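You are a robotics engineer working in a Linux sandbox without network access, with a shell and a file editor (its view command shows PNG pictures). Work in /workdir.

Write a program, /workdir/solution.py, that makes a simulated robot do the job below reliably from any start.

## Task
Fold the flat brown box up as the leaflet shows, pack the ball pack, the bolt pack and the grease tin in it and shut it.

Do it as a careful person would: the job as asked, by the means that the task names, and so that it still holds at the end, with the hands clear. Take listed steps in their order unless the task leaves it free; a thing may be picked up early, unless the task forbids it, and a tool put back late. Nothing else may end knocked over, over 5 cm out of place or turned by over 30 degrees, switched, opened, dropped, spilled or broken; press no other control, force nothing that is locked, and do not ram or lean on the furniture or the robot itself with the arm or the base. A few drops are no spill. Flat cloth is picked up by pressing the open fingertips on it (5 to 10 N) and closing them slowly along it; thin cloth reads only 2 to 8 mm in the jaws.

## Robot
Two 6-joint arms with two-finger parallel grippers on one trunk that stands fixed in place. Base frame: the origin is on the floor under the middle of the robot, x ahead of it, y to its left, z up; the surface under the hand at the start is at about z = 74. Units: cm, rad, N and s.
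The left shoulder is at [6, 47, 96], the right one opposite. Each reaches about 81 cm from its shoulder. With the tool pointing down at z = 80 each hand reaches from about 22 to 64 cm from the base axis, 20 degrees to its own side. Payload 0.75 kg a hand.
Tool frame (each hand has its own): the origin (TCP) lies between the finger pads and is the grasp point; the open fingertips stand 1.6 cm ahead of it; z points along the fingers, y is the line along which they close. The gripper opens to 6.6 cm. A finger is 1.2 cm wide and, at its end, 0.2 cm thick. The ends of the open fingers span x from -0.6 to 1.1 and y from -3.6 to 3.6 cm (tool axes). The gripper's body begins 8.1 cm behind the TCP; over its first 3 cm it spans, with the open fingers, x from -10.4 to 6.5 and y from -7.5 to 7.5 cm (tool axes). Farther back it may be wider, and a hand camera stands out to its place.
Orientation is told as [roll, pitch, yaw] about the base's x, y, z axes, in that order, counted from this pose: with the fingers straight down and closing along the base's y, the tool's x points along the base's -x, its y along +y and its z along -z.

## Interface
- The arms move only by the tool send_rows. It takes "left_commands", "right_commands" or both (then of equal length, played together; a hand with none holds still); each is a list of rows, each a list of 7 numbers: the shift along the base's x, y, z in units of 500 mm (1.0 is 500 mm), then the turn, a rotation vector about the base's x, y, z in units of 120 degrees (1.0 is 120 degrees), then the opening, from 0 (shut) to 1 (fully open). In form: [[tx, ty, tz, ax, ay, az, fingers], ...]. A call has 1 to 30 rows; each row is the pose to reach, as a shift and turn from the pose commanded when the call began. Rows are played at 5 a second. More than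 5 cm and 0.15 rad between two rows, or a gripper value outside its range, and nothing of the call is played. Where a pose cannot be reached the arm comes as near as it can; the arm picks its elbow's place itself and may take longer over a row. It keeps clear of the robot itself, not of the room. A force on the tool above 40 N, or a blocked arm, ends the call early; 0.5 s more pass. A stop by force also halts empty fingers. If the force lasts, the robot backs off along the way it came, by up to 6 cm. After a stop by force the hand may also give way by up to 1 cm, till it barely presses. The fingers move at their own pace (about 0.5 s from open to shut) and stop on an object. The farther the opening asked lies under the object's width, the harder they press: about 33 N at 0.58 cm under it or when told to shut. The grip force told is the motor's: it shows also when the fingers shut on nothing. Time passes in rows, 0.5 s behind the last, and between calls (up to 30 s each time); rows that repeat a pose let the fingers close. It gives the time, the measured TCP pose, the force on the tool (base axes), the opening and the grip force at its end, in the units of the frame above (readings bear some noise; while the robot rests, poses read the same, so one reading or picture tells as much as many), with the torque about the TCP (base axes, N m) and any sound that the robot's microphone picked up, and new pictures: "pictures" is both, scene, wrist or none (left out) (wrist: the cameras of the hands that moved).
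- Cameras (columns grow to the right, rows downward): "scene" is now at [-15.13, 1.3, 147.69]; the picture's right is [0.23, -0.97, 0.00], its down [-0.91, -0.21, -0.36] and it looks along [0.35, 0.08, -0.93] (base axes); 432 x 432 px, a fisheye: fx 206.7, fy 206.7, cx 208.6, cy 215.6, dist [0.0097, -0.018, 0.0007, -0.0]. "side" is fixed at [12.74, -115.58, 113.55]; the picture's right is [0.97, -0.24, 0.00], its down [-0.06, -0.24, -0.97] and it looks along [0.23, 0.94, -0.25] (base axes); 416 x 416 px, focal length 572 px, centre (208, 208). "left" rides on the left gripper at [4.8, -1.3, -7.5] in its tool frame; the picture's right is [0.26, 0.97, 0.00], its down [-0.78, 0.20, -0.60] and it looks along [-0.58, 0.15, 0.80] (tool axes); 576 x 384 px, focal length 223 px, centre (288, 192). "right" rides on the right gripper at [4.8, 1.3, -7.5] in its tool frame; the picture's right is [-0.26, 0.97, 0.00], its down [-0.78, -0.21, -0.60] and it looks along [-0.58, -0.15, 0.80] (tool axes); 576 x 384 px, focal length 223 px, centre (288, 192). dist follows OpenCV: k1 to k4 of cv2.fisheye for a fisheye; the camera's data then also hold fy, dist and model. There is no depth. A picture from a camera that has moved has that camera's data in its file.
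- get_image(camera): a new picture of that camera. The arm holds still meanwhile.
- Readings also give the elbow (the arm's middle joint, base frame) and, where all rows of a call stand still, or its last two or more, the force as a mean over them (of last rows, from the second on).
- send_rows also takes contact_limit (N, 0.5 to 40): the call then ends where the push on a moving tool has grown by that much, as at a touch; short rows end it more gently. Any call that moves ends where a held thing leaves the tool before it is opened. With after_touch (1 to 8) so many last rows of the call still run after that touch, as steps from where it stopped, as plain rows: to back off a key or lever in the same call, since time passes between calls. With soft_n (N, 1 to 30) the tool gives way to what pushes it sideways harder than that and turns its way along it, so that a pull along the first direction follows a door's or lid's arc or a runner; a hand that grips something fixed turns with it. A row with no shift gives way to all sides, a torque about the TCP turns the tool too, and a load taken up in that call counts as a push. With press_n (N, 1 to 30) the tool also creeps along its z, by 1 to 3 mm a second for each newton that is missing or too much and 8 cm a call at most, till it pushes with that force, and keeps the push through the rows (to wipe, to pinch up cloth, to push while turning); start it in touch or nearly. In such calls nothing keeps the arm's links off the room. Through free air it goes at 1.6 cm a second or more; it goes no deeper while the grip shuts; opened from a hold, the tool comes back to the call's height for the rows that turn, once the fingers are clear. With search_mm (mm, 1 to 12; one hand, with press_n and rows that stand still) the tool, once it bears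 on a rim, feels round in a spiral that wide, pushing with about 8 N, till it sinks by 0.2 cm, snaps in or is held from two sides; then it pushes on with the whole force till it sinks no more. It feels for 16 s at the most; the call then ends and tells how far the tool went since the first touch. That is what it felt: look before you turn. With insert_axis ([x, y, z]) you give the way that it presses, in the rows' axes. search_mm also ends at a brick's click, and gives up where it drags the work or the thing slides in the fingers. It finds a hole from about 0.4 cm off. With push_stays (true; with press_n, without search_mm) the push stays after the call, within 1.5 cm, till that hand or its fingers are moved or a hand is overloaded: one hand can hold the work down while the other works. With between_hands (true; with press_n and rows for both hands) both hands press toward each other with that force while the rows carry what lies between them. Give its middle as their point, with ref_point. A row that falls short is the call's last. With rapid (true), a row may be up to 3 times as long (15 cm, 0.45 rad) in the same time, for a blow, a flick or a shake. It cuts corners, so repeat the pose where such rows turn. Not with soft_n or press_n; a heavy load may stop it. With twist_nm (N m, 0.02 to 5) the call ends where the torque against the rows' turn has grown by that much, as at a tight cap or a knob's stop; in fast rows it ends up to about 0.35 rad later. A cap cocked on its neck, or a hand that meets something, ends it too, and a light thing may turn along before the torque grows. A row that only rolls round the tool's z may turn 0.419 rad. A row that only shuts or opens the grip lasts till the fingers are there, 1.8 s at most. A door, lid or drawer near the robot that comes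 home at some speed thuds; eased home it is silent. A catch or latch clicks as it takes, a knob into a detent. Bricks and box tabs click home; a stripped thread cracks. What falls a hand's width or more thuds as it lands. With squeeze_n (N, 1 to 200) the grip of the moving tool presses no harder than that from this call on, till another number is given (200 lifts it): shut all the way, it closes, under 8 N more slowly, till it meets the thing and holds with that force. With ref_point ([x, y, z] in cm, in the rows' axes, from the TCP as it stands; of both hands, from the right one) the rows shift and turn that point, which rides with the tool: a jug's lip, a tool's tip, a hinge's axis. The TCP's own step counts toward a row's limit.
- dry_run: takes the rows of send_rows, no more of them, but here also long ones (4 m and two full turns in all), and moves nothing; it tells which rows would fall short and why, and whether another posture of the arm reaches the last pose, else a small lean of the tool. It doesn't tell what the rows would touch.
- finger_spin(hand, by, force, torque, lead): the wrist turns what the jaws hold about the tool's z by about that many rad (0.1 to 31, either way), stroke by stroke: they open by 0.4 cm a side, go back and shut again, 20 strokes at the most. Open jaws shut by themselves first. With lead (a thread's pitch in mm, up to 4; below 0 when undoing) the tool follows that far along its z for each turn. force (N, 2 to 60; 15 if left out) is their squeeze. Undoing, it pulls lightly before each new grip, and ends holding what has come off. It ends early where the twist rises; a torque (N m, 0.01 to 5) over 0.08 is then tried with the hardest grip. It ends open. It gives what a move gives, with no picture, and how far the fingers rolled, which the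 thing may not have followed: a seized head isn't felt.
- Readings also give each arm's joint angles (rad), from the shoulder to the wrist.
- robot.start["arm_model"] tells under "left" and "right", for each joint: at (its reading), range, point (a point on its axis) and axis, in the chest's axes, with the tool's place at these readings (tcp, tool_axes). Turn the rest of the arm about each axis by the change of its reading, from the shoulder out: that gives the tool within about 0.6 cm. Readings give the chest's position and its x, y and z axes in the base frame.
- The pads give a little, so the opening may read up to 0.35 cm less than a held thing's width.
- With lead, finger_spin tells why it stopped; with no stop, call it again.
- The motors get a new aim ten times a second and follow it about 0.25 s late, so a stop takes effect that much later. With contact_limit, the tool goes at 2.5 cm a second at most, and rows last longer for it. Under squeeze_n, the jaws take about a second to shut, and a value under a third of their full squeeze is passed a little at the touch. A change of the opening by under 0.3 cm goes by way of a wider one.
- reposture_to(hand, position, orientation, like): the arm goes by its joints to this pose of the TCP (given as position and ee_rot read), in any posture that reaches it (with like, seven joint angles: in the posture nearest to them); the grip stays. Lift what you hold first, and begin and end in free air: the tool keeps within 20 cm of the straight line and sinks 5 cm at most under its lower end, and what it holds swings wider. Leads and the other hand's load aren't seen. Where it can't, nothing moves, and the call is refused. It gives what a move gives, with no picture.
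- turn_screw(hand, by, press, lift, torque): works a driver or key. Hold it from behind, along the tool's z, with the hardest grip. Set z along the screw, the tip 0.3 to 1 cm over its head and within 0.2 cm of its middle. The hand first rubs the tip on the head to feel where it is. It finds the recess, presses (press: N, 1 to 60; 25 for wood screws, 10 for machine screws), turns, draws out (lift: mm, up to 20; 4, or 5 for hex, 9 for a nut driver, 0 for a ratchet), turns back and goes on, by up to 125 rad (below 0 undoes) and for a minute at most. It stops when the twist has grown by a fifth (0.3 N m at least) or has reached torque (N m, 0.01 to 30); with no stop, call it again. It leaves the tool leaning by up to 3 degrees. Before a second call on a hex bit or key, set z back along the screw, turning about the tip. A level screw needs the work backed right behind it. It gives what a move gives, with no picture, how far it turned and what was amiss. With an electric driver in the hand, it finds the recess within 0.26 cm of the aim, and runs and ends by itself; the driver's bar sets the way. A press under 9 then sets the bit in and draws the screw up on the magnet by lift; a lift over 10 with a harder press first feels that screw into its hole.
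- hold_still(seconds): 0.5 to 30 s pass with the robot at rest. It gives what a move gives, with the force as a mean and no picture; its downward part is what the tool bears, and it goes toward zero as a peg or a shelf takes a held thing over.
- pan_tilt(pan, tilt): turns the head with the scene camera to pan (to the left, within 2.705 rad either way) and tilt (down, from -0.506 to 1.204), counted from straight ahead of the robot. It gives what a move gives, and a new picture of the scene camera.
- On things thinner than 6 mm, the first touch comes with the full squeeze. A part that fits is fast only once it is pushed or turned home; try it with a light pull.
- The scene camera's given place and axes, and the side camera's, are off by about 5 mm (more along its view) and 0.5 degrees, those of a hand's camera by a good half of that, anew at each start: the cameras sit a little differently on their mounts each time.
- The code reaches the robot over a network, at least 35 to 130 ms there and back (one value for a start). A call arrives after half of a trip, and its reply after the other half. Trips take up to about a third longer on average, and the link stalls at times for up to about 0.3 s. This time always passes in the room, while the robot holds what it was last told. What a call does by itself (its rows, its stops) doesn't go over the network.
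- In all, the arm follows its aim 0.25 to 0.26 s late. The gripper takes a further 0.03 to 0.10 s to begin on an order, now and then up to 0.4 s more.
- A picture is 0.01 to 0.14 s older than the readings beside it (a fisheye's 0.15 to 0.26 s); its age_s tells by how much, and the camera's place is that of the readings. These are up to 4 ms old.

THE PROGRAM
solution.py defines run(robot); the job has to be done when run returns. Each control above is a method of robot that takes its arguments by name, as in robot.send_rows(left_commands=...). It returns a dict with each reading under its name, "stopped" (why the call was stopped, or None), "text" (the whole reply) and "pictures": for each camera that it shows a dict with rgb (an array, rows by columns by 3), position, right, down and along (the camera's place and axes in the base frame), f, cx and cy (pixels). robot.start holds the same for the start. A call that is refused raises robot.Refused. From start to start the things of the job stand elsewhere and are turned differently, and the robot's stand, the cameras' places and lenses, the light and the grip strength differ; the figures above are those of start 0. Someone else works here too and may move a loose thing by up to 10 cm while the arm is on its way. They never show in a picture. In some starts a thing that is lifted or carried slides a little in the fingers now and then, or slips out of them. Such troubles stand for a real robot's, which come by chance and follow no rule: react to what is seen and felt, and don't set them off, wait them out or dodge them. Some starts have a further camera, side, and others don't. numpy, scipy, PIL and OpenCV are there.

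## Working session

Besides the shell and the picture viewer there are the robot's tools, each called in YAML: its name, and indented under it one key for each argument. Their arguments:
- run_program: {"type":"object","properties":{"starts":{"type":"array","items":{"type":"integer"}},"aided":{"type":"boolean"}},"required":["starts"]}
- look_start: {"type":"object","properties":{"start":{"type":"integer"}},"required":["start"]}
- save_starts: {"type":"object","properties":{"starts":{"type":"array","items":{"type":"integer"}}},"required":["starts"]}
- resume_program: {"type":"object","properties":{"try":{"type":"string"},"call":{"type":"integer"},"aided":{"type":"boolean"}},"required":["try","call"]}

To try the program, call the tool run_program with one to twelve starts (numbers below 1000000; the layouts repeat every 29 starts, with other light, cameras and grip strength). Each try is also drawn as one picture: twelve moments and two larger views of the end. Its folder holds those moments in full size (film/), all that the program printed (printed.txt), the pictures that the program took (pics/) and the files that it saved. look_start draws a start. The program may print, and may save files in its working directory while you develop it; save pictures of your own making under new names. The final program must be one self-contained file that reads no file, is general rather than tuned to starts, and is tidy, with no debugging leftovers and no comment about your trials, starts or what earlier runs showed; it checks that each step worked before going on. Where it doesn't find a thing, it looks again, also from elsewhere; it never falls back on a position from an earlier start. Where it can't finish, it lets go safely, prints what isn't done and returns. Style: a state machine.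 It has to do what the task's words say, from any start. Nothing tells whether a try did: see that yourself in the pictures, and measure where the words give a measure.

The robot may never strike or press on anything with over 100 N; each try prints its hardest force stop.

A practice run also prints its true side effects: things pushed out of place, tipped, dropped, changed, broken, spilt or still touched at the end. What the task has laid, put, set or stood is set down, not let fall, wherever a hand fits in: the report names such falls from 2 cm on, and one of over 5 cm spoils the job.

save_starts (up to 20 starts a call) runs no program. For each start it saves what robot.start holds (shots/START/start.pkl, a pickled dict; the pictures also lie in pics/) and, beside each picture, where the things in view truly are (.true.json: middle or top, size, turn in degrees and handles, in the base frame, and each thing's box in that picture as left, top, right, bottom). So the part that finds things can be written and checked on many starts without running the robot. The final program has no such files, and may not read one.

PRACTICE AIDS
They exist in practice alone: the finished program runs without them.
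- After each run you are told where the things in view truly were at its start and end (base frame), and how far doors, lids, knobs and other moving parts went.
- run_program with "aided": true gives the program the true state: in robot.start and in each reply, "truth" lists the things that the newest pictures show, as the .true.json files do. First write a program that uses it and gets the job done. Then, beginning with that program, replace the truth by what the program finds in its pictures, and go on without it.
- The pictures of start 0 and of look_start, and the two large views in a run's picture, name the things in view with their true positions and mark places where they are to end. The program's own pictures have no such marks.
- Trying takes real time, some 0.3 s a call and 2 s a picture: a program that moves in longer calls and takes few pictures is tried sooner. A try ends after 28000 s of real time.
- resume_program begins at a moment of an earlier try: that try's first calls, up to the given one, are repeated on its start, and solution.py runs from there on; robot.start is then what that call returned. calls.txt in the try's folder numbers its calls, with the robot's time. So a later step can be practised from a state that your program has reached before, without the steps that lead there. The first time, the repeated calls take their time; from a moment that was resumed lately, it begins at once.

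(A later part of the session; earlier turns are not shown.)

```bash
cd /workdir; sed 's/FS=.*IW=[0-9/]*//; s/|l \[[^]]*\] d\[[^]]*\] e[0-9.]* /|l /' runs/071_start58/log.txt | cut -c1-170 | awk '/== raise/,/== TROUBLE/' | tail -n +38 | grep -v "see left\|^      est.* [0-9] $" | head -110
```

```text
233 favours {'flap': 48} {'flap': 4.800000000000001} -> 0.12
233 see right 1 est[37.6 4.8] 1.5 T[37.5 5.0 74.2] 2  flap=4/5
234 t=427 |l F[-2 5 23] w6.54 |r [3.51 -30.54 2.29] d[0.01 -0.06 0.12] e0.6 F[-4 -2 2] w6.58
      est[37.6 4.8] 1.5 T[37.5 5.0 74.2] 2  flap=4/5
235 see right 1 est[37.5 4.9] 1.7 T[37.5 5.0 74.2] 2  flap=4/5
236 t=430 |l F[-1 13 24] w6.56 |r [3.56 -29.63 1.02] d[0.06 0.24 0.06] e1.5 F[-5 -19 7] w6.60
      est[37.5 4.9] 1.7 T[37.5 5.0 74.2] 3  flap=4/5
237 t=434 |l F[-1 12 23] w6.57 |r [2.80 -26.35 3.60] d[-0.70 2.80 0.24] e2.3 F[1 -3 -5] w6.59
      est[37.5 4.9] 1.7 T[37.1 5.2 74.2] 4  flap=4/68
237 pry 14.5 0 -> 2.89
238 t=435 |l F[-3 5 24] w6.57 |r [3.54 -30.67 4.48] d[0.04 0.01 0.01] e0.5 F[4 2 -3] w6.58
      est[37.5 4.9] 1.7 T[37.1 5.2 74.2] 4  flap=4/32
239 t=436 |l F[-2 5 26] w6.57 |r [3.52 -31.43 9.96] d[0.02 -0.05 -0.01] e0.4 F[-1 0 -4] w6.58
      est[37.5 4.9] 1.7 T[37.1 5.2 74.2] 4  flap=4/32
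240 favours {'flap': 19.200000000000003} {'flap': 4.800000000000001} -> 0.5
240 favours {'flap': 33.599999999999994} {'flap': 4.800000000000001} -> 0.88
240 favours {'flap': 48} {'flap': 33.599999999999994} -> 0.14
240 see right 1 est[37.3 5.1] 2.9 T[37.1 5.2 74.2] 4  flap=32/32
241 t=439 |l F[-2 5 25] w6.57 |r [3.60 -30.50 2.21] d[0.10 -0.03 0.05] e0.4 F[-1 -1 2] w6.58
      est[37.3 5.1] 2.9 T[37.1 5.2 74.2] 4  flap=32/32
242 see right 1 est[37.1 5.2] 3.1 T[37.1 5.2 74.2] 4  flap=32/32
243 t=441 |l F[3 2 24] w6.57 |r [2.90 -28.13 1.06] d[-0.60 1.75 0.10] e1.1 F[-3 -3 3] w6.59
      est[37.1 5.2] 3.1 T[37.1 5.2 74.2] 4  flap=32/35
244 t=446 |l F[2 2 23] w6.57 |r [2.97 -26.89 3.03] d[-0.53 2.25 0.27] e1.6 F[1 -2 -6] w6.59
      est[37.1 5.2] 3.1 T[37.1 5.2 74.2] 4  flap=32/61
244 pry 8 0.6 -> 2.33
245 t=447 |l F[-5 10 24] w6.57 |r [2.95 -27.07 3.62] d[-0.55 0.80 -0.27] e1.0 F[-1 -2 -6] w6.59
      est[37.1 5.2] 3.1 T[37.1 5.2 74.2] 4  flap=32/63
246 t=448 |l F[-5 10 25] w6.57 |r [0.02 -30.32 1.96] d[0.02 -0.04 0.10] e0.2 F[1 1 2] w3.94
      est[37.1 5.2] 3.1 T[37.1 5.2 74.2] 4  flap=48/34
247 t=450 |l F[-4 8 25] w6.57 |r [-0.06 -30.36 1.92] d[-0.06 -0.07 0.06] e0.5 F[1 1 4] w0.19
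      est[37.1 5.2] 3.1 T[37.1 5.2 74.2] 4  flap=48/46
248 t=452 |l F[-0 1 -3] w6.59 |r [-0.08 -30.34 1.95] d[-0.08 -0.05 0.09] e0.6 F[0 -0 6] w0.19
      est[37.1 5.2] 3.1 T[37.1 5.2 74.2] 4  flap=48/46
249 t=455 |l F[-0 1 2] w6.59 |r [-0.08 -30.34 1.95] d[-0.08 -0.05 0.09] e0.6 F[0 0 4] w0.19
      est[37.1 5.2] 3.1 T[37.1 5.2 74.2] 4  flap=48/46
251 t=456 |l F[-1 2 16] w6.54 |r [-0.10 -30.43 1.96] d[-0.08 -0.02 0.10] e0.6 F[1 1 2] w0.19
      est[37.1 5.3] 3.3 T[37.1 5.2 74.1] 4  flap=49/47
253 t=467 |l F[-0 0 16] w6.54 |r [-0.09 -7.89 23.07] d[-0.09 0.25 0.16] e0.5 F[-8 -9 -7] w0.19
      est[37.1 5.3] 3.3 T[37.3 5.0 74.2] 5  BW=0/88 lid=-0/7 flap=49/-22
255 t=477 |l F[0 0 15] w6.54 |r [0.31 -25.25 15.82] d[0.31 -0.25 0.19] e0.5 F[-0 -2 5] w0.18
      est[37.1 5.3] 3.3 T[37.3 5.0 74.1] 5  BW=0/89 flap=49/6
256 t=479 |l F[1 0 16] w6.54 |r [0.33 -25.32 15.75] d[0.33 -0.33 0.12] e0.6 F[-1 -1 -1] w2.97
      est[37.1 5.3] 3.3 T[37.3 5.0 74.1] 5  BW=0/89 flap=49/4
257 t=483 |l F[1 1 16] w6.54 |r [-0.08 -22.08 25.81] d[-0.08 -0.08 -0.19] e0.7 F[-5 -3 -3] w6.61
      est[37.1 5.3] 3.3 T[37.2 5.0 74.1] 5  BW=0/39 flap=49/4
258 favours {'back wall': 15.600000000000001, 'lid': 0.8} {'back wall': 3.9000000000000004, 'lid': 0.2} -> 0.61
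258 favours {'back wall': 27.299999999999997, 'lid': 1.4} {'back wall': 15.600000000000001, 'lid': 0.8} -> 0.89
258 favours {'back wall': 39, 'lid': 2} {'back wall': 27.299999999999997, 'lid': 1.4} -> 0.75
258 see right 1 est[37.0 5.0] 4.1 T[37.2 5.0 74.1] 5  BW=39/39 lid=2/-0 flap=-5/4
259 peek scene est[37.0 5.0] 4.1 T[37.2 5.0 74.1] 5  BW=39/39 lid=2/-0 flap=-5/4
== fold the near wing 259 t=483
260 t=487 |l F[1 1 16] w6.54 |r [-11.72 -22.73 14.19] d[-0.06 0.18 0.07] e0.7 F[-3 -2 2] w4.50
      est[37.0 5.0] 4.1 T[37.2 5.0 74.1] 5  BW=39/39 lid=2/-0 flap=-5/4
261 t=488 |l F[-0 -0 15] w6.54 |r [-11.16 -20.54 11.78] d[0.03 -0.15 0.05] e0.2 F[-3 -3 2] w3.96
      est[37.0 5.0] 4.1 T[37.2 5.0 74.1] 5  BW=39/39 lid=2/-0 flap=-5/4
262 t=490 |l F[2 -0 15] w6.54 |r [-11.11 -20.49 11.78] d[0.09 -0.11 0.05] e0.9 F[-3 -3 3] w0.18
      est[37.0 5.0] 4.1 T[37.2 5.0 74.1] 5  BW=39/39 lid=2/-0 NWG=0/14 flap=-5/4
263 t=495 |l F[1 0 16] w6.54 |r [-6.93 -19.18 13.20] d[-0.23 -0.09 0.01] e1.0 F[-6 -2 1] w0.18
      est[37.0 5.0] 4.1 T[37.2 5.0 74.1] 5  BW=39/39 lid=2/-0 NWG=0/117 flap=-5/-9
265 t=505 |l F[1 0 16] w6.54 |r [-9.14 -19.07 13.38] d[0.10 -0.09 0.05] e0.5 F[4 3 -1] w0.18
      est[37.0 5.0] 4.1 T[37.3 5.0 74.1] 5  BW=39/39 lid=2/-0 NWG=35/70 flap=-5/-5
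266 t=507 |l F[1 -0 17] w6.54 |r [-9.18 -19.07 13.40] d[0.06 -0.09 0.07] e0.6 F[-0 0 -0] w2.97
      est[37.0 5.0] 4.1 T[37.3 5.0 74.1] 5  BW=39/39 lid=2/-1 NWG=35/68 flap=-5/-5
267 t=510 |l F[1 1 17] w6.54 |r [0.13 -22.17 25.82] d[0.13 -0.17 -0.18] e0.7 F[-4 -5 -2] w6.61
      est[37.0 5.0] 4.1 T[37.3 5.0 74.1] 5  BW=39/39 lid=2/-1 NWG=35/68 flap=-5/-5
268 favours {'near wing': 27.200000000000003} {'near wing': 6.800000000000001} -> 0.81
268 favours {'near wing': 47.599999999999994} {'near wing': 27.200000000000003} -> 0.7
268 favours {'near wing': 68} {'near wing': 47.599999999999994} -> 0.56
268 see right 1 est[37.0 5.1] 4.3 T[37.3 5.0 74.1] 5  BW=38/39 lid=3/-1 NWG=68/68 flap=-5/-5
269 peek scene est[37.0 5.1] 4.3 T[37.3 5.0 74.1] 5  BW=38/39 lid=3/-1 NWG=68/68 flap=-5/-5
== fold the far wing 269 t=510
270 t=513 |l F[1 -0 16] w6.54 |r [11.46 -22.80 14.21] d[-0.20 0.17 0.17] e0.5 F[1 -0 2] w4.47
      est[37.0 5.1] 4.3 T[37.3 5.0 74.1] 5  BW=38/39 lid=3/-1 NWG=68/68 flap=-5/-5
271 t=515 |l F[1 0 15] w6.54 |r [11.21 -20.58 11.56] d[0.02 -0.13 -0.09] e0.1 F[-4 -1 2] w3.97
      est[37.0 5.1] 4.3 T[37.3 5.0 74.1] 5  BW=38/39 lid=3/-1 NWG=68/68 flap=-5/-5
272 t=516 |l F[0 1 16] w6.54 |r [11.35 -20.44 11.63] d[0.15 0.02 -0.02] e0.5 F[-2 -2 2] w0.19
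      est[37.0 5.1] 4.3 T[37.3 5.0 74.1] 5  BW=38/39 lid=3/-1 FWG=0/14 NWG=68/68 flap=-5/-4
273 t=522 |l F[1 -1 16] w6.55 |r [6.83 -19.07 13.30] d[0.13 0.09 0.18] e0.6 F[7 2 -0] w0.18
      est[37.0 5.1] 4.3 T[37.3 5.0 74.1] 5  BW=38/39 lid=3/2 FWG=0/117 NWG=68/68 flap=-5/-6
275 t=532 |l F[0 -1 17] w6.55 |r [9.30 -19.10 13.27] d[0.06 -0.06 0.02] e0.5 F[-6 -2 0] w0.18
      est[37.0 5.1] 4.3 T[37.2 5.0 74.1] 5  BW=38/39 lid=3/2 FWG=35/70 NWG=68/68 flap=-5/-5
276 t=533 |l F[1 -0 16] w6.55 |r [9.28 -19.10 13.28] d[0.04 -0.06 0.03] e0.5 F[-2 -0 1] w2.97
      est[37.0 5.1] 4.3 T[37.2 5.0 74.1] 5  BW=38/39 lid=3/-0 FWG=35/68 NWG=68/68 flap=-5/-5
277 t=536 |l F[0 0 16] w6.55 |r [0.16 -21.96 26.21] d[0.16 0.04 0.21] e0.4 F[5 3 0] w6.59
      est[37.0 5.1] 4.3 T[37.2 5.0 74.1] 5  BW=38/38 lid=3/-0 FWG=35/68 NWG=68/68 flap=-5/-5
278 favours {'far wing': 27.200000000000003} {'far wing': 6.800000000000001} -> 0.58
278 favours {'far wing': 47.599999999999994} {'far wing': 27.200000000000003} -> 0.7
278 favours {'far wing': 68} {'far wing': 47.599999999999994} -> 0.78
278 see right 1 est[37.0 4.9] 3.8 T[37.2 5.0 74.1] 5  BW=38/38 lid=3/-0 FWG=68/68 NWG=67/68 flap=-5/-5
279 peek scene est[37.0 4.9] 3.8 T[37.2 5.0 74.1] 5  BW=38/38 lid=3/-0 FWG=68/68 NWG=67/68 flap=-5/-5
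== fold the flap 279 t=536
280 t=538 |l F[1 -0 -3] w6.58 |r [0.27 -21.82 26.20] d[0.13 0.04 0.20] e0.4 F[5 3 1] w6.59
      est[37.0 4.9] 3.8 T[37.2 5.0 74.1] 5  BW=38/38 lid=3/-0 FWG=68/68 NWG=67/68 flap=-5/-5
281 t=540 |l F[4 -3 -1] w6.58 |r [0.23 -21.84 26.19] d[0.09 0.02 0.19] e0.4 F[4 2 -0] w6.59
      est[37.0 4.9] 3.8 T[37.2 5.0 74.1] 5  BW=38/38 lid=3/-0 FWG=68/68 NWG=67/68 flap=-5/-5
282 t=544 |l F[4 -2 -1] w6.58 |r [0.03 -29.15 16.88] d[0.03 -0.20 -0.29] e0.4 F[2 -1 3] w4.50
      est[37.0 4.9] 3.8 T[37.2 5.0 74.1] 5  BW=38/38 lid=3/-0 FWG=68/68 NWG=67/68 flap=-5/-5
283 t=546 |l F[3 -3 0] w6.58 |r [-0.11 -25.62 14.83] d[-0.11 0.10 0.02] e0.2 F[-2 -1 1] w3.98
      est[37.0 4.9] 3.8 T[37.2 5.0 74.1] 5  BW=38/38 lid=3/-0 FWG=68/68 NWG=67/68 flap=-5/-5
284 t=548 |l F[3 -2 -1] w6.58 |r [-0.11 -25.63 14.76] d[-0.11 0.09 -0.05] e0.3 F[-2 -2 3] w0.20
      est[37.0 4.9] 3.8 T[37.2 5.0 74.2] 5  BW=38/40 lid=3/-0 FWG=68/68 NWG=67/68 flap=-5/-4
285 t=554 |l F[2 -1 -1] w6.58 |r [0.00 -24.25 9.84] d[0.00 0.15 0.12] e0.8 F[-4 -4 3] w0.20
      est[37.0 -5.0] 0.0 T[37.9 -5.0 75.2] -1 tilt7  BW=38/33 lid=3/1 FWG=68/68 NWG=67/68 flap=-5/139
287 t=565 |l F[2 -2 -1] w6.58 |r [-0.03 -22.31 15.65] d[-0.03 0.26 0.29] e0.1 F[-0 -2 -2] w0.20
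      est[37.5 5.0] 0.0 T[38.3 5.0 74.2] -1  BW=38/41 lid=3/0 FWG=68/68 NWG=67/68 flap=45/83
288 t=566 |l F[2 -2 -1] w6.58 |r [-0.03 -22.24 15.63] d[-0.03 0.33 0.27] e0.5 F[3 4 -1] w2.99
      est[37.5 5.0] 0.0 T[38.3 5.0 74.1] 0  BW=38/40 lid=3/0 FWG=68/68 NWG=67/68 flap=45/83
289 t=570 |l F[1 -1 -1] w6.58 |r [0.04 -21.95 26.25] d[0.04 0.05 0.25] e0.5 F[5 4 1] w6.39
      est[37.5 5.0] 0.0 T[38.3 5.0 74.1] 0  BW=38/40 lid=3/0 FWG=68/68 NWG=67/68 flap=45/83
```

```bash
cd /workdir && ls && wc -l src/*.py && ls runs | tail
```

```text
dev
keep
pics
runs
sheet.py
shots
solution.py
src
start0
tools.py
v
  158 src/a_geom.py
  151 src/b_arm.py
  345 src/c_track.py
  117 src/d_rig.py
   90 src/e_items.py
  724 src/f_job.py
   56 src/g_run.py
 1641 total
069_start110
069_start111
069_start114
069_start115
069_start87
069_start90
069_start94
069_start97
070_start58
071_start58
```

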